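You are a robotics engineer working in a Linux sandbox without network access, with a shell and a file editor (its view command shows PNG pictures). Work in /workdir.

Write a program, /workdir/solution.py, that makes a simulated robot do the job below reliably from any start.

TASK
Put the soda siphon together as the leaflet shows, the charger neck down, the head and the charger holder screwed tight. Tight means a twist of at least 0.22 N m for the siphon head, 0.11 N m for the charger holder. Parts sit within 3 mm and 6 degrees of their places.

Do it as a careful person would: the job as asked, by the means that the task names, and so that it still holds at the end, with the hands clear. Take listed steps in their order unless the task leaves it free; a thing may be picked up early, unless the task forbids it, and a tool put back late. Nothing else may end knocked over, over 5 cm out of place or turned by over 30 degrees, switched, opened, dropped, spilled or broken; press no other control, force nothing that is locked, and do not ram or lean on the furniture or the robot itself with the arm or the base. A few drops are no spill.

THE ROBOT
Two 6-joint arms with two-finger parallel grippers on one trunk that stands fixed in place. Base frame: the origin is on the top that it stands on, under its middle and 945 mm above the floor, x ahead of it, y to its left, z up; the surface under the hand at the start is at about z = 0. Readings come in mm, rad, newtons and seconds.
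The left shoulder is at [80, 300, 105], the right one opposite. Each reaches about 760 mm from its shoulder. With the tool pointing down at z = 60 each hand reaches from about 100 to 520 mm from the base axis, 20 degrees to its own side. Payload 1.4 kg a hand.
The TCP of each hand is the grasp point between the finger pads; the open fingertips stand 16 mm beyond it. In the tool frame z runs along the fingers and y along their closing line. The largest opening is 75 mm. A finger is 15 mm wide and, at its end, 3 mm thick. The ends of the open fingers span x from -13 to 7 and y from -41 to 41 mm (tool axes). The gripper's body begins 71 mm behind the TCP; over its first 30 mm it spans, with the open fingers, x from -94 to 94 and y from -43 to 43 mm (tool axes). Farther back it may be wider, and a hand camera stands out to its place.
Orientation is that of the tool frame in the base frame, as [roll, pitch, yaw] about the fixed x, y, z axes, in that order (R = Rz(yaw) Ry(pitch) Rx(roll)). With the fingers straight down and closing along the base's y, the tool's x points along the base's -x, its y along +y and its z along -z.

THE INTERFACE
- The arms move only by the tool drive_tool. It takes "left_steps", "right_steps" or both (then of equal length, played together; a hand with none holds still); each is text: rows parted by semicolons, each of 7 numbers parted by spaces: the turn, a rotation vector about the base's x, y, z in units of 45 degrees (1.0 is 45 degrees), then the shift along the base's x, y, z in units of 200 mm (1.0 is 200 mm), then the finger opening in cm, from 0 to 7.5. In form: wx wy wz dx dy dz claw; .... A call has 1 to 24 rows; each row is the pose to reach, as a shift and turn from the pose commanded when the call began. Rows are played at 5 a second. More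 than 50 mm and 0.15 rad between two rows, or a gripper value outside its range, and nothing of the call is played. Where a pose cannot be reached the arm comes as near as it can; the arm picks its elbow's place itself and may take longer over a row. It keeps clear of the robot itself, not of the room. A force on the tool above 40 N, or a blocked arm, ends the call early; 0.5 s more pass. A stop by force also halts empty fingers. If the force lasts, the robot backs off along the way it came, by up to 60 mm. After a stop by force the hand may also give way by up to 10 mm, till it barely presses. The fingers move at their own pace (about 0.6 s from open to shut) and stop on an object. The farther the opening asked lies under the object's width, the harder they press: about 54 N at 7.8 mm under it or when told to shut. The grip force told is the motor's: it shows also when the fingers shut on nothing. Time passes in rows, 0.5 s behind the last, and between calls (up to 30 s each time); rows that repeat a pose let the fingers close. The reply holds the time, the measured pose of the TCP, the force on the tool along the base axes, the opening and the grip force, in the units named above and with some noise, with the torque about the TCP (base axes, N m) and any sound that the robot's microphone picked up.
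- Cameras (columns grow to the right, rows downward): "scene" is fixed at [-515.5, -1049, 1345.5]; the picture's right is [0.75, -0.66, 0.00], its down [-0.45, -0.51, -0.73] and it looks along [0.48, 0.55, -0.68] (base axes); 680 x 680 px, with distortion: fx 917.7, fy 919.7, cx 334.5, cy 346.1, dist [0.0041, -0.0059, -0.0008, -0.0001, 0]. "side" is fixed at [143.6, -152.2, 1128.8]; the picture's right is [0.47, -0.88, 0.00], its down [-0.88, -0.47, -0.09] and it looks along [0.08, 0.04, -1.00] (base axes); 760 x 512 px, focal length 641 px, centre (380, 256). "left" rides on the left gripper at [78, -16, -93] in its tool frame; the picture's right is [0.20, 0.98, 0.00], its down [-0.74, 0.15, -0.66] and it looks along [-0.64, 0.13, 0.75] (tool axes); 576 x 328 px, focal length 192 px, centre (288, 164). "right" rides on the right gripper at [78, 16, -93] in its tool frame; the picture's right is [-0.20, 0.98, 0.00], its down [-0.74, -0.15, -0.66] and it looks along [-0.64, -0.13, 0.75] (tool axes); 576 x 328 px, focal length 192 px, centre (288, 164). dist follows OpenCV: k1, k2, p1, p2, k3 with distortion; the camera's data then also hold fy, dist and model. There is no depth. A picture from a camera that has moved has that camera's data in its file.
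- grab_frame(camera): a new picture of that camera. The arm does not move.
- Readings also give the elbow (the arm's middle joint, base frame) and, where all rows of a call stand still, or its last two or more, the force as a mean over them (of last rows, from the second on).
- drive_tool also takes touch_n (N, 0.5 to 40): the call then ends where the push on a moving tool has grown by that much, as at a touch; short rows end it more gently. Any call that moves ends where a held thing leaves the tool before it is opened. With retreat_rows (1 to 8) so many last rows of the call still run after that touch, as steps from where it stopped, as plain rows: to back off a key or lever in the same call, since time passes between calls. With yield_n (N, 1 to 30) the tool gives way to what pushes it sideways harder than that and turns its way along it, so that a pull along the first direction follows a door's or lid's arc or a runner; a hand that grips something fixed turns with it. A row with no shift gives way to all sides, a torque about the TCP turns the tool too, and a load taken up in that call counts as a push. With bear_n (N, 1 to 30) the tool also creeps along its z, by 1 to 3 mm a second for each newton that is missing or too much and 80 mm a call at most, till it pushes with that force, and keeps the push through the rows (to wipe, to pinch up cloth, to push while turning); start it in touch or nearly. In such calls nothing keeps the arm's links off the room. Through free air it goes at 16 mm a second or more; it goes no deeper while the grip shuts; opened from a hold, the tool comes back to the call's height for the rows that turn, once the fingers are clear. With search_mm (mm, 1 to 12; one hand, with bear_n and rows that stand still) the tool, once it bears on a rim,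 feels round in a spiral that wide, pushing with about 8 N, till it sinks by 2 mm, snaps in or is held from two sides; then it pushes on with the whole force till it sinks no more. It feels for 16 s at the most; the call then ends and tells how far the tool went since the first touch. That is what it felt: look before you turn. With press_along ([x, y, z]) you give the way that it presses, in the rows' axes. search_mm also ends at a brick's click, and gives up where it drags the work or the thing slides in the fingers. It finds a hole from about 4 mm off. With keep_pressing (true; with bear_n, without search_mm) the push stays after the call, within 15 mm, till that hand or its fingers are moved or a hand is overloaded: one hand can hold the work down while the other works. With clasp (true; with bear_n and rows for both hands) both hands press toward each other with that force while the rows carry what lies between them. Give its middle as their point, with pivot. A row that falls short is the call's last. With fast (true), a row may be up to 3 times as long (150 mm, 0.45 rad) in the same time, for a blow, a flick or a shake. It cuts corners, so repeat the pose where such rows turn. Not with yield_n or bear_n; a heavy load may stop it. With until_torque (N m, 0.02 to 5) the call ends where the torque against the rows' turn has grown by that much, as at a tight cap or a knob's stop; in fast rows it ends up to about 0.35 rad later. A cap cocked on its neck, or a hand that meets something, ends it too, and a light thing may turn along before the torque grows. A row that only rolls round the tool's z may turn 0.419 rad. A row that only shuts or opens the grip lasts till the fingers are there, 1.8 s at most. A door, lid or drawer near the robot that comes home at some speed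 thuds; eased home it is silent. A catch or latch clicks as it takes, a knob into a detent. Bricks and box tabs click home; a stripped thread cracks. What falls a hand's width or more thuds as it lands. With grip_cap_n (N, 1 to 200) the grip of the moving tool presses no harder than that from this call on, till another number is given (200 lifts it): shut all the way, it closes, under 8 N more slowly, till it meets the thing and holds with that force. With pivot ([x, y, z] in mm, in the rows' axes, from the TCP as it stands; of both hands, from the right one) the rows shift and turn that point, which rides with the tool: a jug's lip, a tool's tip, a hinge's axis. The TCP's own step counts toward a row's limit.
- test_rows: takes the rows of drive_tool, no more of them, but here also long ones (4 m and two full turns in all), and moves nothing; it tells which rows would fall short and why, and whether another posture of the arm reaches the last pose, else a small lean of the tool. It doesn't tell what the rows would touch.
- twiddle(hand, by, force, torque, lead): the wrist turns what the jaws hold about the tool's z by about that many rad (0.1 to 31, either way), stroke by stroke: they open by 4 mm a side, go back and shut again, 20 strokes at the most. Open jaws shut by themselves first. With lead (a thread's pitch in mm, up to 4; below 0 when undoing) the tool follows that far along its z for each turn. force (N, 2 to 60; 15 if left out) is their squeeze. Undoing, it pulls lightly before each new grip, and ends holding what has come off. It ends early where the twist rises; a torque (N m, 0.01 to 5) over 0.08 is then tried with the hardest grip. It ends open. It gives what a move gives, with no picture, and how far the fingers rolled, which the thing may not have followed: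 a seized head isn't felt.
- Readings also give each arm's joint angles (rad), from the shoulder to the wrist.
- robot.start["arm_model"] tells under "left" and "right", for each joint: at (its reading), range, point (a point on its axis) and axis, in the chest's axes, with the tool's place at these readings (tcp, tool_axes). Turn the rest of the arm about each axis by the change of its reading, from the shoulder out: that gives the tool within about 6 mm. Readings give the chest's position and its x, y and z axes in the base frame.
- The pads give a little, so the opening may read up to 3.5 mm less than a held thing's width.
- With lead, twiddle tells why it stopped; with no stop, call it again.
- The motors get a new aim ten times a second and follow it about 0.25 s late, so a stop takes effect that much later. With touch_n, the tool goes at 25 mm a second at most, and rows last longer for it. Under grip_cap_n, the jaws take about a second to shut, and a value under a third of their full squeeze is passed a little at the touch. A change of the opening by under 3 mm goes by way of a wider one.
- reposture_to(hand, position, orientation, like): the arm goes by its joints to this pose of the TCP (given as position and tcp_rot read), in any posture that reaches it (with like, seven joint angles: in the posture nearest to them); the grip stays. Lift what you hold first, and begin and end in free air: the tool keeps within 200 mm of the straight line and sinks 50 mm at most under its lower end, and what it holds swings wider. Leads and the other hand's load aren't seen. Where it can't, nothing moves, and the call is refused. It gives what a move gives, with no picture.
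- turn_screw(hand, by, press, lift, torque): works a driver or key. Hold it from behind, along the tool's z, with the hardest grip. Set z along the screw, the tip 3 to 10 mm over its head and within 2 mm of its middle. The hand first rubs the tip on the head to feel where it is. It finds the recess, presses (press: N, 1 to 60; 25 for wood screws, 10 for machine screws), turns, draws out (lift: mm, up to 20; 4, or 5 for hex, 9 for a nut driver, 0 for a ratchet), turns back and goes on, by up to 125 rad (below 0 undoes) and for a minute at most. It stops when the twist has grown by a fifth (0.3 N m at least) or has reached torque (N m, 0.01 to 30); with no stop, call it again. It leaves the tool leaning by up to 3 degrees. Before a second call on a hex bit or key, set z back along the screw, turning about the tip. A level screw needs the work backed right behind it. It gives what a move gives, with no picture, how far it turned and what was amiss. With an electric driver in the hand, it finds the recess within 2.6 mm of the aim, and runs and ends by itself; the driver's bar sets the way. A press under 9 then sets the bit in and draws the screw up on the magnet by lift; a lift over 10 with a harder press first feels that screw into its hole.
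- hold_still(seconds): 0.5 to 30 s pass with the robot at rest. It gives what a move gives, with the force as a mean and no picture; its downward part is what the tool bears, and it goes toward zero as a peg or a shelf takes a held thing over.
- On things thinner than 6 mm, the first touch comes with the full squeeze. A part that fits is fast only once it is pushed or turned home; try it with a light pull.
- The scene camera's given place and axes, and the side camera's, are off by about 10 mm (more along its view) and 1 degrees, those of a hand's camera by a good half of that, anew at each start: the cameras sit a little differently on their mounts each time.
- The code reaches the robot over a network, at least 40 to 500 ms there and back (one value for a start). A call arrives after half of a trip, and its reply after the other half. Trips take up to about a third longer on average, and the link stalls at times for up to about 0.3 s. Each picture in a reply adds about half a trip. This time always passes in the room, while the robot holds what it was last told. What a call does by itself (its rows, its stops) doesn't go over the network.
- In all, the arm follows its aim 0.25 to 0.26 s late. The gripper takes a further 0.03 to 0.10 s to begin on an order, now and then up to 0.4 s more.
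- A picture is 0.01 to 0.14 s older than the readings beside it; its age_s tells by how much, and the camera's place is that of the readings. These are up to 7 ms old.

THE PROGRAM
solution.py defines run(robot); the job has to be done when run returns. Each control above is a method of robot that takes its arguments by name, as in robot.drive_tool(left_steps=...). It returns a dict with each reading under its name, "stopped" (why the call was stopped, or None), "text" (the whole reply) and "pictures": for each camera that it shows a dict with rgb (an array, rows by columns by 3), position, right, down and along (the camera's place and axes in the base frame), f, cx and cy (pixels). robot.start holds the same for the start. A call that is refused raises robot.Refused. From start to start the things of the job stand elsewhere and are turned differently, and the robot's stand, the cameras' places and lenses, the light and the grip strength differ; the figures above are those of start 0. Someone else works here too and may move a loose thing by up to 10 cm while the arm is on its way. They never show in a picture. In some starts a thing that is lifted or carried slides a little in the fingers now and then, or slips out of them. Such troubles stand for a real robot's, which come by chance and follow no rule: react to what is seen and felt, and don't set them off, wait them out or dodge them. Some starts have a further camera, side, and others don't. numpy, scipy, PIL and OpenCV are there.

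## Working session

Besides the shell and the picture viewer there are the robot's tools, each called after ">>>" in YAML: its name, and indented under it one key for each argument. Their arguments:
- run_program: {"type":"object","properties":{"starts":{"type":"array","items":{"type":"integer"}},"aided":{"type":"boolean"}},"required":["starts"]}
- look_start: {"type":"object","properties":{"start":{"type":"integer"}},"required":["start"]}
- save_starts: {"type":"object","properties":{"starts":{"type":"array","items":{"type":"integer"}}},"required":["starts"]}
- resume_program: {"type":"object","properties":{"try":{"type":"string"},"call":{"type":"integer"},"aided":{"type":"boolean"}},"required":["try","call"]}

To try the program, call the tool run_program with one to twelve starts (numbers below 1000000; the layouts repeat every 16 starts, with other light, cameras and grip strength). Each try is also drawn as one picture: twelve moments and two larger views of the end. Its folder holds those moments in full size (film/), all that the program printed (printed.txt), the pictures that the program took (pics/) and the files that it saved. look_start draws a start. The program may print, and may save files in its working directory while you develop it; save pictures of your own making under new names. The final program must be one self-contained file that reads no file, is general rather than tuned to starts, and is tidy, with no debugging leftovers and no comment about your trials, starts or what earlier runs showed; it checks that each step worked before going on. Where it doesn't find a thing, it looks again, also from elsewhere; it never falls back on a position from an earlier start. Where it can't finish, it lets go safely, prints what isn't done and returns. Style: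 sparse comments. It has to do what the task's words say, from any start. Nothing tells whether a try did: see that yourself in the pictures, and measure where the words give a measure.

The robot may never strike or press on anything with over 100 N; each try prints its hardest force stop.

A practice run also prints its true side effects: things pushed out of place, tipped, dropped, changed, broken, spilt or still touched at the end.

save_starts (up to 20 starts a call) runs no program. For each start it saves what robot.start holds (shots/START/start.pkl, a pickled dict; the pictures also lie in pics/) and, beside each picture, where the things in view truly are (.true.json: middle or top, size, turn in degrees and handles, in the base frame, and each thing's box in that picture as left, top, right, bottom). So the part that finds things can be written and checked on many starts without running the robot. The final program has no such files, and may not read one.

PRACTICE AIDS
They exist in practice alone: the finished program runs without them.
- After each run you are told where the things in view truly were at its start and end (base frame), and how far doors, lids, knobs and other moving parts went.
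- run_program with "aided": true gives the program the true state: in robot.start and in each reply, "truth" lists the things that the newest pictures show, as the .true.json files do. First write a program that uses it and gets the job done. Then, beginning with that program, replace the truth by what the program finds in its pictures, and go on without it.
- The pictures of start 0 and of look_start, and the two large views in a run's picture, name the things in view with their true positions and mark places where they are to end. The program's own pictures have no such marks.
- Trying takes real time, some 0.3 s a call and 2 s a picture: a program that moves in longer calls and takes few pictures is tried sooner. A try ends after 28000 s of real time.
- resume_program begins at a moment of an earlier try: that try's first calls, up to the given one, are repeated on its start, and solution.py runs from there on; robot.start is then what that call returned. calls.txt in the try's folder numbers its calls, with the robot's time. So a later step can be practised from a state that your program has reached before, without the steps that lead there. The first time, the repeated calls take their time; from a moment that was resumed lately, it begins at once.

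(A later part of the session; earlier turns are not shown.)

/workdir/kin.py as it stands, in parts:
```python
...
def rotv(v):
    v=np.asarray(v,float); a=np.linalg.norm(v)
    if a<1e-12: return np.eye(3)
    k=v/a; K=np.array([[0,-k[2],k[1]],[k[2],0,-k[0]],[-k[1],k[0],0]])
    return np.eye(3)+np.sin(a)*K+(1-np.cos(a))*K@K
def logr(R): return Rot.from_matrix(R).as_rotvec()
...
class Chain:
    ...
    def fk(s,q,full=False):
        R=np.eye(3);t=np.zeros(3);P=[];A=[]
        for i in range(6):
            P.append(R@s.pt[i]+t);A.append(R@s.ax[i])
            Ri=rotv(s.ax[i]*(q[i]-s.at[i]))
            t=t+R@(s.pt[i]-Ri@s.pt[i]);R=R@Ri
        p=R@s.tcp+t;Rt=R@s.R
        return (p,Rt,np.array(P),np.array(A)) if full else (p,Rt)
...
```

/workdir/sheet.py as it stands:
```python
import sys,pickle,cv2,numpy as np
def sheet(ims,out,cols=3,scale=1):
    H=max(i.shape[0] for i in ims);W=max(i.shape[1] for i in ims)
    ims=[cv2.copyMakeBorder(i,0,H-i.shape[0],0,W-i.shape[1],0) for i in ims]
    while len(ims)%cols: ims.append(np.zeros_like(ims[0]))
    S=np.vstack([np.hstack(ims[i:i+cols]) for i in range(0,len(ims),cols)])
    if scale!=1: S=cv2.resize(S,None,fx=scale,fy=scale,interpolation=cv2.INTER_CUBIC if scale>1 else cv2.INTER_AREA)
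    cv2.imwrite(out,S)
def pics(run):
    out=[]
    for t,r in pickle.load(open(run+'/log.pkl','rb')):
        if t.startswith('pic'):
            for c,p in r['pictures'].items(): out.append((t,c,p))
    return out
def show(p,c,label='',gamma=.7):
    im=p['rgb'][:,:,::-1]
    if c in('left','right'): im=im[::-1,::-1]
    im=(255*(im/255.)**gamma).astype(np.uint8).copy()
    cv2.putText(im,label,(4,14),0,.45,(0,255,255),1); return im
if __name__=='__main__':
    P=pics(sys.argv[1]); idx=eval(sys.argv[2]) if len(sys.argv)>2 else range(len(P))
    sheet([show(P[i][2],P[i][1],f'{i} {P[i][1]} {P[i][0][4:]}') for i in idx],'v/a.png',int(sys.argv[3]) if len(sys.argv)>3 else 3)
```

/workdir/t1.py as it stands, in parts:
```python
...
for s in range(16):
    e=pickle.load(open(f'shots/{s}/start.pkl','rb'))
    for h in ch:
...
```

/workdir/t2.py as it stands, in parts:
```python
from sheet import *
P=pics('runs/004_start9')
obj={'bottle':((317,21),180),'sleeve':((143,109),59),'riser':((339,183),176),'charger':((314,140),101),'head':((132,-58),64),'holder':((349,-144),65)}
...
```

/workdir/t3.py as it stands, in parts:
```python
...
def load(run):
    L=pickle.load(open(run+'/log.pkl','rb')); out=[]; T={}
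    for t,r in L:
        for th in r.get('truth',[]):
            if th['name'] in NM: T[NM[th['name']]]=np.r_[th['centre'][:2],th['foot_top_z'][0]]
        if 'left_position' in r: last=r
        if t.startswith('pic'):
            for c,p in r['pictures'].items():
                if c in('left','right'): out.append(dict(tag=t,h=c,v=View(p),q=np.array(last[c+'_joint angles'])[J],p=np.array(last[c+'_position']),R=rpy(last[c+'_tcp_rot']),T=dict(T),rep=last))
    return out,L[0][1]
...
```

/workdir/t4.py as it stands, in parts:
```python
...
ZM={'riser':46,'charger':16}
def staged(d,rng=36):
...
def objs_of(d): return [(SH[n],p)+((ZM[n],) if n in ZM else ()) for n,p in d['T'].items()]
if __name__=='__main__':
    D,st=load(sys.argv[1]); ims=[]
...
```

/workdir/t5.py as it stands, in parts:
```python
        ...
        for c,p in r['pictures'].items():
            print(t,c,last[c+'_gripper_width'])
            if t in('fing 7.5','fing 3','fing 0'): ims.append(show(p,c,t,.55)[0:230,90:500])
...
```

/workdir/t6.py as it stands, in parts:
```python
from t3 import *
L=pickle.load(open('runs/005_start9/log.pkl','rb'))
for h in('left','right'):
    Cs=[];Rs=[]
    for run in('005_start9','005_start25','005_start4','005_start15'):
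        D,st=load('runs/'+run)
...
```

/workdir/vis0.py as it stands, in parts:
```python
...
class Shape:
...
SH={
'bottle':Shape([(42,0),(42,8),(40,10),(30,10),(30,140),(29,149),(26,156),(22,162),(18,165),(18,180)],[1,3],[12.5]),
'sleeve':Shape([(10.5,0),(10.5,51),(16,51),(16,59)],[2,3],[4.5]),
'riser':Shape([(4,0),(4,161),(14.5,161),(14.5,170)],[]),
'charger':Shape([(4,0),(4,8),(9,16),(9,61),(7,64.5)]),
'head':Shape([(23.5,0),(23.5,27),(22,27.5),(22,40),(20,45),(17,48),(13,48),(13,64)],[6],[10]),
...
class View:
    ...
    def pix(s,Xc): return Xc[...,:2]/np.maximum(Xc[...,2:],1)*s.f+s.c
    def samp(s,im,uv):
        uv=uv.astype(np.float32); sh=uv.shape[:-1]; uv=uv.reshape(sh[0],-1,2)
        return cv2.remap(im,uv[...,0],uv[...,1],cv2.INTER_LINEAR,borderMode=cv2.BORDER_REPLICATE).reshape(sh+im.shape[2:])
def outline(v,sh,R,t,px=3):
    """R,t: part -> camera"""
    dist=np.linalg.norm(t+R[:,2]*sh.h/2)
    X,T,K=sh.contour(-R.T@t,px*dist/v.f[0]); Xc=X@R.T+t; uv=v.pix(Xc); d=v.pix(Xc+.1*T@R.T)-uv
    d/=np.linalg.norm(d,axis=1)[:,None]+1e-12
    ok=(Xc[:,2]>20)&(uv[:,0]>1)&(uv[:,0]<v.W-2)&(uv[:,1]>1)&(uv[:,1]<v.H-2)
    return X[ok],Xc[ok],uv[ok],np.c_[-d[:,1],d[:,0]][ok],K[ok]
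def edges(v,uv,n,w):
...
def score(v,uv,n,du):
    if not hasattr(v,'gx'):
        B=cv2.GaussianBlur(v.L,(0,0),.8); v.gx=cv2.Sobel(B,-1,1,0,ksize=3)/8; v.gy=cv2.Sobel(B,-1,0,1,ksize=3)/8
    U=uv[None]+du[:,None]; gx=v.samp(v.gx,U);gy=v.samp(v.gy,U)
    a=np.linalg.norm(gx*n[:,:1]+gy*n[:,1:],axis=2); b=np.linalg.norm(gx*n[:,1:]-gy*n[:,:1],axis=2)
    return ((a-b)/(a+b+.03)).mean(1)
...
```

```bash
cd /workdir; cat > t7.py <<'E'
from t3 import *
from scipy.optimize import least_squares
import scipy.sparse as sp
R0={'left':Rot.from_matrix([[.2031,.9792,0],[-.7385,.153,-.6567],[-.643,.1334,.7542]]).as_matrix()}
C0={'left':np.array([77.9,-15.7,-93.1]),'right':np.array([77.9,15.7,-93.1])}
R0['right']=np.diag([-1,1,1])@R0['left']@np.diag([1,-1,1])
sets=[]
for run in('005_start9','005_start25','005_start4','005_start15'):
    L=pickle.load(open(f'runs/{run}/log.pkl','rb'))
    for h in C0:
        vs=[]
        for t,r in L:
            if 'left_position' in r: last=r
            if t.startswith('fing') and h in r['pictures']: vs.append((View(r['pictures'][h]),last[h+'_gripper_width']))
        sets.append((h,vs,run))
for s in range(16):
    if s in(4,9,15): continue
    st=pickle.load(open(f'shots/{s}/start.pkl','rb'))
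    for h in C0: sets.append((h,[(View(st['pictures'][h]),st[h+'_gripper_width'])],s))
V=np.array([[8,0,16],[-3,0,17],[-48,0,-45],[8,1.5,16],[9,5.5,-10],[8,23,-48.]])
SEG=[(0,1,3),(1,2,14),(3,4,7),(4,5,10)]
def model(V,w,h):
    X=[];T=[]
    for sg in(1,-1):
        for a,b,n in SEG:
            if a<2 and w<45: continue
            t=np.linspace(.12,.88,n)[:,None]; M=np.array([1,sg,1])
            X.append((V[a]+t*(V[b]-V[a]))*M+[0,sg*w/2,0]); T.append(np.tile((V[b]-V[a])*M,(n,1)))
    return np.vstack(X),np.vstack(T)
def prj(v,h,x,X): return v.pix((X-C0[h]-x[:3])@(R0[h]@rotv(x[3:])).T)
def nrm(v,h,x,X,T):
    uv=prj(v,h,x,X); d=prj(v,h,x,X+.01*T)-uv; d/=np.linalg.norm(d,axis=1)[:,None]; return uv,np.c_[-d[:,1],d[:,0]]
xs=[]
for h,vs,s in sets:
    v,w=vs[0]; X,T=model(V,w,h); best=(-1,)
    g=np.arange(-18,18.1,1.5); G=np.stack(np.meshgrid(g,g,g),-1).reshape(-1,3)
    uv,n=nrm(v,h,np.zeros(6),X,T)
    U=v.pix((X[None]-C0[h]-G[:,None])@R0[h].T); sc=score(v,0*uv,n,np.zeros((1,2)))
    gx=v.samp(v.gx,U);gy=v.samp(v.gy,U); a=np.linalg.norm(gx*n[:,:1]+gy*n[:,1:],axis=2); b=np.linalg.norm(gx*n[:,1:]-gy*n[:,:1],axis=2)
    sc=((a-b)/(a+b+.05)).mean(1); xs.append(np.r_[G[sc.argmax()],0,0,0])
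xs=np.array(xs); free=[0,2,3,5,6,9,10,11,12,13,14,15,16]; V0=V.copy()
for wd in(4,3,2,2,1.5,1.5):
    obs=[]
    for k,(h,vs,s) in enumerate(sets):
        for v,w in vs:
            uv,n=nrm(v,h,xs[k],*model(V,w,h)); off,wt=edges(v,uv,n,wd); obs.append((k,h,v,w,uv+off[:,None]*n,n,np.sqrt(wt)))
    def unpack(z):
        W=V0.copy().ravel(); W[free]=z[:len(free)]; return W.reshape(-1,3),z[len(free):].reshape(-1,6)
    def f(z):
        W,x=unpack(z); return np.concatenate([((prj(v,h,x[k],model(W,w,h)[0])-u)*n).sum(1)*wt for k,h,v,w,u,n,wt in obs]+[(x/[40,40,40,.03,.03,.03]).ravel(),x[:,:3].mean(0)/.5,x[:,3:].mean(0)/.002,(W-V0).ravel()/30])
    z=np.r_[V.ravel()[free],xs.ravel()]; S=np.zeros((len(f(z)),len(z)),bool); S[:,:len(free)]=True; i=0
    for k,h,v,w,u,n,wt in obs: S[i:i+len(u),len(free)+6*k:len(free)+6*k+6]=True; i+=len(u)
    for _ in range(3):
        r=f(z); Jm=np.zeros(S.shape)
        for j in range(len(free)): e=np.zeros(len(z)); e[j]=1e-4; Jm[:,j]=(f(z+e)-r)/1e-4
        N=len(sets)
        for j in range(6):
            e=np.zeros(len(z)); e[len(free)+j::6]=1e-5; dd=(f(z+e)-r)/1e-5
            for k in range(N):
                c=len(free)+6*k+j; Jm[:i,c]=dd[:i]*S[:i,c]; Jm[i+6*k+j,c]=dd[i+6*k+j]; Jm[i+6*N+j,c]=dd[i+6*N+j]/N
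        ww=np.ones(len(r)); ww[:i]=1/(1+(r[:i]/(.25*wd))**2)
        z=z-np.linalg.lstsq(Jm*ww[:,None],r*ww,rcond=None)[0]
    V,xs=unpack(z); print(wd,np.median(np.abs(r[:i])))
print(V); print(np.c_[xs[:,:3],np.degrees(xs[:,3:])][:20]); print(xs[:,:3].std(0),np.degrees(xs[:,3:].std(0)))
print(np.array([R0[h]@x[:3] for (h,_,_),x in zip(sets,xs)]).std(0),np.abs([R0[h]@x[:3] for (h,_,_),x in zip(sets,xs)]).max(0))
pickle.dump((V,{(s,h):x for (h,vs,s),x in zip(sets,xs)}),open('fing.pkl','wb'))
ims=[]
for k,j in((0,0),(0,2),(9,0),(12,0)):
    h,vs,s=sets[k]; v,w=vs[j]; im=cv2.resize((255*(v.rgb[:,:,::-1]/255.)**.6).astype(np.uint8),None,fx=2,fy=2,interpolation=cv2.INTER_CUBIC)
    for u in prj(v,h,xs[k],model(V,w,h)[0]): cv2.circle(im,tuple(np.round(u*2+.5).astype(int)),1,(0,255,0),-1)
    ims.append(im[::-1,::-1][:460,200:1000])
sheet(ims,'v/a.png',2)
E
time python3 t7.py
```

```text
4 0.2650351009398381
3 0.20652432889303318
2 0.1705921881076186
2 0.14966055599179118
1.5 0.14058476416533097
1.5 0.1294870328841239
[[  7.69   0.    15.72]
 [ -6.83   0.    11.93]
 [-48.1    0.   -45.  ]
 [  7.42   1.95  17.35]
 [  7.71   7.32 -12.95]
 [  7.8   22.01 -48.  ]]
[[ -6.46   1.84   3.35  -0.85   0.21  -0.1 ]
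 [  2.11   1.34   0.34  -0.55  -0.     0.45]
 [ -3.36   3.77   1.67   0.38   0.03  -0.84]
 [  3.68  -1.18 -10.46  -0.43   0.13  -0.49]
 [  7.09   2.11  -1.68   0.28   0.14   0.3 ]
 [-10.41   1.18   4.95  -0.29   0.24  -0.55]
 [ -0.19  -7.63   1.76  -0.61   0.17  -0.04]
 [  2.09  -0.74  -8.11   0.25  -0.43  -0.01]
 [  3.01   2.3   -3.72   0.04  -0.12   0.3 ]
 [ -0.93  -0.98  -5.46  -0.36   0.47   0.03]
 [ -7.24   5.76  12.34   0.3    0.26   0.53]
 [  2.74   0.98  -6.9    0.01   0.7    0.02]
 [  5.91   1.76  -7.62  -0.2   -0.53   0.54]
 [  7.01   5.39  -7.63   0.21   0.13  -0.41]
 [ -2.68   3.21   6.72   0.24   0.29   0.42]
 [ -7.86  -3.7    8.57  -0.08  -0.26  -0.08]
 [  0.61  -0.51   2.77   0.68  -0.12   0.17]
 [  5.6    1.28  -4.54  -0.41  -0.28  -0.03]
 [ -1.09   3.24   1.66  -0.2    0.11   0.73]
 [ -4.6   -0.3   -0.63   0.42   0.43  -0.12]]
[5.14 2.75 5.64] [0.34 0.34 0.4 ]
[2.56 3.08 7.05] [ 7.51  7.86 14.73]
real	0m43.301s
user	0m37.008s
sys	0m2.765s
```

View /workdir/v/a.png

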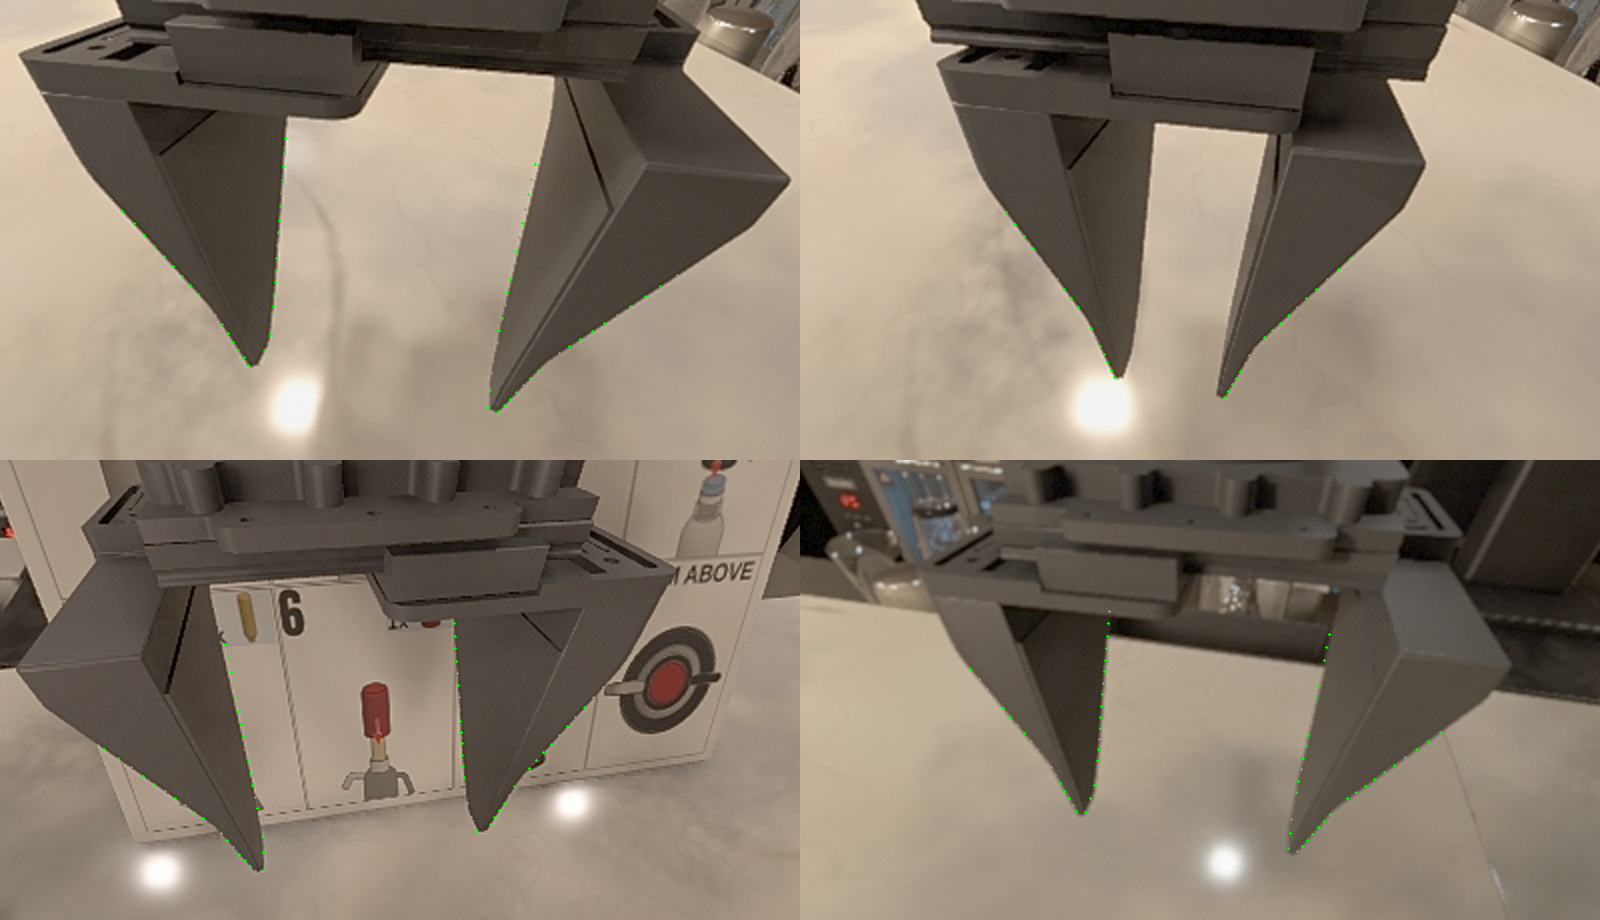

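```bash
cd /workdir; cat > t8.py <<'E'
from t4 import *
import vis0
R0={'left':Rot.from_matrix([[.2031,.9792,0],[-.7385,.153,-.6567],[-.643,.1334,.7542]]).as_matrix()}
C0={'left':np.array([77.9,-15.7,-93.1]),'right':np.array([77.9,15.7,-93.1])}
R0['right']=np.diag([-1,1,1])@R0['left']@np.diag([1,-1,1])
V,MX=pickle.load(open('fing.pkl','rb'))
def mask(v,h,x,w=75):
    m=np.zeros((v.H,v.W),np.uint8)
    F=np.vstack([V,[[8,29,-60],[8,0,-72],[8,29,-72],[-60,0,-70]]])
    for P in [F*[1,sg,1]+[0,sg*w/2,0] for sg in(1,-1)]+[np.array([[x_,y,z] for x_ in(-80,12) for y in(-60,60) for z in(-66,-110)])]:
        cv2.fillConvexPoly(m,cv2.convexHull(np.round(v.pix((P-C0[h]-x[:3])@(R0[h]@rotv(x[3:])).T)).astype(np.int32)),1)
    return cv2.dilate(m,np.ones((5,5)))>0
def hidden(Xw,C,T,me):
    hid=np.zeros(len(Xw),bool)
    for n,p in T.items():
        if n==me: continue
        d=Xw-C; t=((p-C)[:2]@d[:,:2].T)/(d[:,:2]**2).sum(1); Q=C+t[:,None]*d-p; pr=SH[n].prof
        hid|=(t>0)&(t<1)&(np.hypot(Q[:,0],Q[:,1])<np.interp(Q[:,2],pr[:,1],pr[:,0],left=-9,right=-9)+3)
    return hid
if __name__=='__main__':
  SH['bottle']=Shape([(42,0),(42,7),(39.5,9.5),(28.5,9.5),(28.5,80),(28.5,138),(28,145),(26.5,151),(24.5,156),(21.5,161),(17.5,165),(17.5,179),(16.5,180)],[1,3],[12.5])
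  SH['holder']=Shape([(16.7,0),(16.7,55),(16,58.5),(14,61.5),(10,64),(4,65)])
  SH['head']=Shape([(23.5,0),(23.5,27),(22.5,27.5),(22.5,36),(21.5,42),(19.5,46),(16.5,48.5),(13,48.5),(13,64)],[7],[10])
  SH['charger']=Shape([(4,0),(4,8),(9,16),(9,60),(8,63),(6,64.5)])
  D=[]
  for run,mk in(('004_start9','005_start9'),('005_start9',)*2,('005_start25',)*2,('005_start4',)*2,('005_start15',)*2):
    for d in load('runs/'+run)[0]:
        x=MX[mk,d['h']]; v=d['v']; d['run']=mk; d['m']=mask(v,d['h'],x)
        v.C=d['p']+d['R']@(C0[d['h']]+x[:3]); v.R=R0[d['h']]@rotv(x[3:])@d['R'].T
        d['Rc'],d['C']=staged(d,26); D.append(d)
  names=list(SH); off0={}; n=0
  for k in names: off0[k]=n; n+=2*len(SH[k].prof)+len(SH[k].holes)
  NP=n; P0=np.concatenate([np.r_[SH[k].prof.ravel(),SH[k].holes] for k in names]); P=P0.copy()
  sig=np.full(NP,1.5)
  for k in names:
      o=off0[k]; m=len(SH[k].prof); sig[o+1]=.01; sig[o+2*m-1]=.3
  sig[off0['bottle']]=.1
  for w in(4,3,3,2,2,1.5,1.5,1.5,1.5):
    for d in D:
        v=d['v'];Rc,C=d['Rc'],d['C'];A=[];B=[];b=[];W=[]
        for k,pos in d['T'].items():
            sh=SH[k]; X,Xc,uv,nn,K=outline(v,sh,Rc,Rc@(pos-C),2); iu=np.round(uv).astype(int)
            m=(X[:,2]>ZM.get(k,-1))&~d['m'][iu[:,1],iu[:,0]]&~hidden(X+pos,C,d['T'],k)
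            if m.sum()<3: continue
            X,Xc,uv,nn,K=X[m],Xc[m],uv[m],nn[m],K[m]
            off,wt=edges(v,uv,nn,w); g=np.c_[nn*v.f/Xc[:,2:],-(nn*v.f*Xc[:,:2]).sum(1)/Xc[:,2]**2]; gw=g@Rc
            r=np.hypot(X[:,0],X[:,1]); gr=(gw[:,:2]*X[:,:2]).sum(1)/r; gz=gw[:,2]; Bp=np.zeros((len(X),NP)); o=off0[k]
            for i,kk in enumerate(K):
                if kk>=100: Bp[i,o+2*len(sh.prof)+int(kk-100)]=gr[i]; Bp[i,o+2*len(sh.prof)-1]=gz[i]
                elif kk==int(kk): Bp[i,o+2*int(kk)]=gr[i]; Bp[i,o+2*int(kk)+1]=gz[i]
                else:
                    a=int(kk-.5); e=sh.prof[a+1]-sh.prof[a]; t=(np.r_[r[i],X[i,2]]-sh.prof[a])@e/(e@e)
                    Bp[i,o+2*a:o+2*a+4]=np.r_[gr[i]*(1-t),gz[i]*(1-t),gr[i]*t,gz[i]*t]
            A.append(np.c_[g,np.cross(Xc,g)]);B.append(Bp);b.append(off);W.append(wt)
        d['A'],d['B'],d['b'],d['W']=np.vstack(A),np.vstack(B),np.concatenate(b),np.concatenate(W); d['d']=np.zeros(6)
    dP=np.zeros(NP); Pc=np.diag([15.**-2]*3+[.05**-2]*3)*2
    for it in range(5):
        Hs=np.diag(4/sig**2); gs=-4*(P-P0)/sig**2
        for d in D:
            r=d['b']-d['A']@d['d']-d['B']@dP; ww=d['W']/(1+(r/(.25*w))**2)**2; d['q']=(d['W']*(np.abs(r)<.6)).mean()
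            x=np.r_[d['Rc']@(d['v'].C-d['C']),logr(d['Rc']@d['v'].R.T)]
            d['H']=d['A'].T@(d['A']*ww[:,None]); Hi=np.linalg.inv(d['H']+Pc); E=d['A'].T@(d['B']*ww[:,None]); ga=d['A'].T@(ww*d['b'])-Pc@x
            if w<3.5 and d['q']>.4: Hs+=d['B'].T@(d['B']*ww[:,None])-E.T@Hi@E; gs+=d['B'].T@(ww*d['b'])-E.T@Hi@ga
            d['s']=(Hi,E,ga)
        dP=np.linalg.solve(Hs,gs)
        for d in D: Hi,E,ga=d['s']; d['d']=Hi@(ga-E@dP)
    P=P+dP
    for k in names:
        o=off0[k]; m=len(SH[k].prof); SH[k].prof=P[o:o+2*m].reshape(-1,2).copy(); SH[k].holes=list(P[o+2*m:o+2*m+len(SH[k].holes)]); SH[k].h=SH[k].prof[-1,1]
    for d in D: d['Rc']=rotv(d['d'][3:])@d['Rc']; d['C']=d['C']-d['Rc'].T@d['d'][:3]
  for k in names: print(k,[tuple(float(round(x,1)) for x in p) for p in SH[k].prof],np.round(SH[k].holes,1))
  print(np.sort([round(d['q'],2) for d in D]))
  pickle.dump(([{k:d[k] for k in('tag','h','q','p','R','run','Rc','C','H','rep')}|{'Cn':d['v'].C,'Rn':d['v'].R} for d in D],SH),open('ba.pkl','wb'))
E
time python3 t8.py
```

```text
Traceback (most recent call last):
  File "/workdir/t8.py", line 55, in <module>
    d['A'],d['B'],d['b'],d['W']=np.vstack(A),np.vstack(B),np.concatenate(b),np.concatenate(W); d['d']=np.zeros(6)
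                                ~~~~~~~~~^^^
ValueError: need at least one array to concatenate

real	1m34.531s
user	1m21.615s
sys	0m8.252s
```

```bash
cd /workdir; sed -i "s/A=\[\];B=\[\];b=\[\];W=\[\]/A=[np.zeros((1,6))];B=[np.zeros((1,NP))];b=[[0]];W=[[0]]/; s/d\['q'\]=(d\['W'\]/d['ql']=(d['W']/; s/d\['q'\]>.4/d['ql']>.4/; s/round(d\['q'\],2)/round(d['ql'],2)/; s/'H','rep')/'H','rep','ql')/" t8.py; time OMP_NUM_THREADS=1 python3 t8.py
```

```text
bottle [(42.0, 0.0), (41.1, 4.7), (39.8, 9.5), (29.2, 9.7), (29.1, 80.0), (28.9, 138.4), (28.1, 145.3), (26.9, 149.9), (23.7, 156.3), (20.7, 160.4), (17.5, 164.7), (17.3, 177.9), (16.2, 180.1)] [12.3]
sleeve [(11.0, 0.0), (11.1, 51.0), (15.9, 50.4), (15.4, 58.8)] [5.5]
riser [(3.0, 0.0), (3.4, 161.0), (14.2, 160.7), (14.1, 170.0)] []
charger [(4.0, 0.0), (4.0, 8.0), (8.8, 16.0), (8.8, 60.1), (8.1, 62.9), (6.1, 64.5)] []
head [(22.0, 0.0), (22.9, 26.9), (22.5, 27.5), (22.0, 35.9), (21.1, 41.6), (18.8, 45.5), (16.5, 48.5), (12.2, 48.7), (12.6, 64.0)] [8.9]
holder [(16.1, 0.0), (16.3, 54.9), (15.6, 58.4), (14.4, 61.3), (9.8, 63.8), (3.9, 65.0)] []
[0.   0.   0.   0.   0.36 0.46 0.46 0.47 0.47 0.55 0.57 0.58 0.59 0.6  0.61 0.62 0.62 0.64 0.64 0.64 0.64 0.64 0.64 0.65 0.65 0.66 0.66 0.67 0.68 0.68 0.68
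 0.68 0.69 0.69 0.69 0.69 0.7  0.7  0.7  0.7  0.71 0.71 0.71 0.71 0.71 0.71 0.71 0.72 0.72 0.72 0.74 0.74 0.74 0.74 0.74 0.75 0.75 0.75 0.75 0.75 0.76 0.77
 0.77 0.77 0.77 0.77 0.78 0.78 0.78 0.78 0.79 0.79 0.79 0.8  0.8  0.81 0.81 0.81 0.82 0.82 0.82 0.82 0.82 0.83 0.84 0.84 0.84 0.85 0.85 0.85 0.85 0.85 0.85
 0.86 0.86 0.86 0.87 0.87 0.87 0.87 0.88 0.89 0.89 0.89 0.9  0.9  0.91 0.93 0.94 0.96 0.97]
real	2m0.288s
user	1m52.512s
sys	0m7.410s
```

```bash
cd /workdir; cat > t9.py <<'E'
from t3 import *
from scipy.optimize import least_squares
D,_=pickle.load(open('ba.pkl','rb'))
d0=pickle.load(open('shots/0/start.pkl','rb'))
ch={h:Chain(d0['arm_model'][h],np.array(d0['chest position'])) for h in('left','right')}
def grav(c,q):
    p,R,P,A=c.fk(q,True); M=[(1,(P[1]+P[2])/2,1.2),(2,(P[2]+P[3])/2,1.0),(3,P[4],.4),(4,P[5],.4),(5,p-R[:,2]*100-R[:,0]*35,.7)]
    return np.array([sum(np.cross(x-P[i],[0,0,-9.81*m])@A[i] for k,x,m in M if k>=i)/1000 for i in range(6)])
G={}
for d in D:
    if d['ql']>.55: d['g']=grav(ch[d['h']],d['q']); G.setdefault((d['run'],d['h']),[]).append(d)
def resid(d,x,sag):
    c=ch[d['h']]; p0,R0=c.fk(d['q']); p,R=c.fk(d['q']+x[:6]+sag*d['g'])
    Ct=d['R'].T@(d['Cn']-d['p']); Rt=d['Rn']@d['R']
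    C=p+R@(Ct+x[6:9]); Rc=rotv(x[9:12])@Rt@R.T
    return np.r_[d['Rc']@(d['C']-C),logr(Rc@d['Rc'].T)]
for d in D:
    S=np.linalg.inv(d['H']*2+np.eye(6)*1e-6)+np.diag([.7]*3+[.003]*3)**2; d['L']=np.linalg.cholesky(np.linalg.inv(S)).T
for mode in('none','offs','offs+sag','offs+sag+mount'):
  print(mode)
  for k,ds in G.items():
    sg=np.r_[[.03 if 'offs' in mode else 1e-6]*6,[5 if 'mount' in mode else .5]*3,[.02 if 'mount' in mode else .003]*3,[.02 if 'sag' in mode else 1e-7]*6]
    f=lambda x:np.concatenate([d['L']@resid(d,x,x[12:]) for d in ds]+[x/sg])
    s=least_squares(f,np.zeros(18),x_scale=sg,loss='soft_l1'); x=s.x
    r=np.array([np.linalg.norm(d['L']@resid(d,x,x[12:])) for d in ds])
    print(k,len(ds),'med %.1f max %.1f'%(np.median(r),r.max()),*([np.degrees(x[:6])] if 'offs' in mode else []),*([np.degrees(x[13:])] if 'sag' in mode else []),*([x[6:9],np.degrees(x[9:12])] if 'mount' in mode else []))
E
time OMP_NUM_THREADS=1 python3 t9.py
```

```text
none
('005_start9', 'left') 19 med 3.1 max 6.9
('005_start9', 'right') 23 med 3.4 max 19.8
('005_start25', 'left') 10 med 3.3 max 6.6
('005_start25', 'right') 11 med 2.5 max 10.4
('005_start4', 'left') 10 med 3.9 max 11.7
('005_start4', 'right') 10 med 6.9 max 24.5
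('005_start15', 'left') 9 med 4.5 max 13.2
('005_start15', 'right') 10 med 2.7 max 8.2
offs
('005_start9', 'left') 19 med 2.7 max 6.7 [ 0.73 -0.03 -0.13 -0.61  0.04 -0.43]
('005_start9', 'right') 23 med 2.5 max 8.2 [ 0.37 -0.27  0.84  0.51  1.7   0.06]
('005_start25', 'left') 10 med 2.2 max 4.4 [ 1.   -0.11 -0.2  -0.5   0.43 -0.43]
('005_start25', 'right') 11 med 1.4 max 2.3 [0.31 0.25 0.39 0.53 1.56 0.17]
('005_start4', 'left') 10 med 2.3 max 6.5 [ 1.53  0.66 -0.69  0.31  2.68 -2.07]
('005_start4', 'right') 10 med 5.0 max 7.5 [-0.7   0.91  0.7   1.9   2.1  -0.98]
('005_start15', 'left') 9 med 3.6 max 10.0 [ 1.66  1.1  -0.18 -0.19  2.92 -3.2 ]
('005_start15', 'right') 10 med 2.2 max 3.4 [ 0.3   0.27  0.31  0.43  0.76 -0.35]
offs+sag
('005_start9', 'left') 19 med 2.7 max 6.6 [ 0.74 -0.18  0.44 -0.96  0.04 -0.4 ] [ 0.02 -0.11  0.43  0.19  0.02]
('005_start9', 'right') 23 med 2.4 max 8.3 [ 0.36 -0.45  0.65  0.47  1.69  0.07] [ 0.02  0.03  0.1  -0.02 -0.01]
('005_start25', 'left') 10 med 2.0 max 4.0 [ 1.   -0.3  -0.03 -0.9   0.44 -0.44] [ 0.03 -0.05  0.51 -0.19  0.02]
('005_start25', 'right') 11 med 1.4 max 2.2 [0.32 0.17 0.2  0.21 1.58 0.18] [ 0.02  0.    0.44 -0.32 -0.  ]
('005_start4', 'left') 10 med 2.4 max 6.6 [ 1.54  0.87 -1.03  0.17  2.69 -2.08] [-0.03  0.04  0.24 -0.04  0.01]
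('005_start4', 'right') 10 med 4.7 max 8.3 [-0.75  2.21  1.05  2.06  2.06 -0.97] [-0.22 -0.08 -0.23 -0.29  0.01]
('005_start15', 'left') 9 med 4.0 max 10.4 [ 1.6   1.25 -1.4   0.06  2.85 -3.17] [-0.02  0.22 -0.34 -1.11 -0.01]
('005_start15', 'right') 10 med 1.8 max 3.6 [ 0.31 -0.03  0.25  0.14  0.8  -0.35] [ 0.05  0.02  0.25 -0.77 -0.  ]
offs+sag+mount
('005_start9', 'left') 19 med 2.5 max 6.7 [ 0.6  -0.37  0.73 -0.98 -0.12 -0.55] [ 0.03 -0.12  0.41  0.66  0.01] [-1.44 -1.8   0.2 ] [ 0.06 -0.08 -0.77]
('005_start9', 'right') 23 med 3.0 max 7.0 [ 0.49 -0.71  0.51  0.85  1.78  0.12] [ 0.04  0.06  0.14  1.07 -0.01] [-4.11 -0.85  4.45] [ 0.22 -0.07 -0.2 ]
('005_start25', 'left') 10 med 2.3 max 2.9 [ 0.79 -0.76 -0.61 -0.84  0.11 -0.49] [0.06 0.03 0.63 0.28 0.01] [-0.44 -1.22  2.96] [-0.34 -0.15 -0.68]
('005_start25', 'right') 11 med 1.3 max 2.1 [ 0.24 -0.11  0.32  0.15  1.51  0.11] [ 0.03  0.01  0.48 -0.15 -0.  ] [-2.05  0.51  1.12] [-0.18  0.05  0.09]
('005_start4', 'left') 10 med 2.3 max 6.5 [ 1.46  0.8  -0.84  0.11  2.62 -1.7 ] [-0.03  0.03  0.24  0.06  0.01] [-0.35  0.35 -0.05] [ 0.01  0.29 -0.45]
('005_start4', 'right') 10 med 4.3 max 7.9 [-0.76  2.02  1.22  2.11  2.26 -0.53] [-0.22 -0.08 -0.27 -0.    0.01] [-3.38 -0.86  1.16] [-0.19 -0.86 -0.38]
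('005_start15', 'left') 9 med 3.1 max 10.0 [ 1.46  0.68  1.46 -1.01  2.62 -2.9 ] [-0.05  0.03 -0.53 -1.1  -0.01] [-4.46  0.27 -3.89] [-0.15  0.07 -1.3 ]
('005_start15', 'right') 10 med 1.9 max 3.5 [ 0.33 -0.03 -0.16  0.32  0.79 -0.25] [ 0.05  0.05  0.33 -0.38 -0.  ] [-0.03 -0.4   1.27] [ 0.05 -0.02  0.07]
real	1m42.878s
user	1m40.967s
sys	0m0.162s
```

```bash
cd /workdir; cat > t10.py <<'E'
from t3 import *
def line(a,b,r0,r1,n): return [(*(np.array(a)+t*(np.array(b)-np.array(a))),r0+t*(r1-r0)) for t in np.linspace(0,1,n)]
def spheres(c,q,w,h):
    p,R,P,A=c.fk(q,True); S=[]
    S+=line(P[0]*[1,1,0]+[0,0,30],P[1],48,50,2)+line(P[1],P[2],42,42,7)
    d=(P[3]-P[2])/252.3; up=np.cross(d,A[2]); k=P[2]+ (d*.238+up*.971)*60+ (d*.971-up*.238)*40
    S+=[(*P[2],50)]+line(k,P[3],48,38,6)+[(*P[3],45),(*(P[4]+(P[4]-P[3])*0+ (P[4]-P[3]-((P[4]-P[3])@np.cross(A[3],A[4]))*np.cross(A[3],A[4]))*.8),42),(*(P[5]+R[:,2]*-35),42)]
    sg=-1 if h=='left' else 1
    T=line((-44,0,-150),(-44,0,-105),36,36,3)+[(x,y,-85,18) for x in(-75,-44,-12) for y in(-45,-15,15,45)]
    T+=line((0,sg*8,-125),(70,sg*16,-105),9,9,5)+[(86,sg*17,-102,20)]
    for s in(1,-1):
        T+=[(1,s*(w/2+1),10,7),(-5,s*(w/2+3),-5,10),(-2,s*(w/2+7),-25,12),(-22,s*(w/2+5),-25,12),(-4,s*(w/2+13),-52,17),(-35,s*(w/2+13),-55,19)]
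    return S+[(*(p+R@t[:3]),t[3]) for t in np.array(T,float)]
ims=[]
for s,cam,h,box in((4,'scene','left',(20,80,400,460)),(7,'scene','right',(0,30,400,430)),(11,'scene','left',(0,80,400,480)),(1,'scene','right',(220,0,560,340)),(0,'side','right',(400,30,660,290)),(3,'scene','right',(380,0,680,600))):
    st=pickle.load(open(f'shots/{s}/start.pkl','rb')); v=View(st['pictures'][cam]); c=Chain(st['arm_model'][h],np.array(st['chest position']))
    x0,y0,x1,y1=box; k=560/max(x1-x0,y1-y0); im=cv2.resize((255*(v.rgb[y0:y1,x0:x1,::-1]/255.)**.55).astype(np.uint8),None,fx=k,fy=k,interpolation=cv2.INTER_CUBIC)
    for *X,r in spheres(c,c.at,75,h)+line((0,0,25),(0,0,70),52,48,2)+line((-5,0,100),(-160,0,620),27,27,8):
        Xc=v.R@(X-v.C); u=(v.pix(Xc)-[x0,y0])*k; cv2.circle(im,tuple(np.round(u).astype(int)),int(r*v.f[0]/Xc[2]*k),(0,255,0),1)
    ims.append(im)
sheet(ims,'v/a.png',3)
E
python3 t10.py
```

```text
(no output)
```

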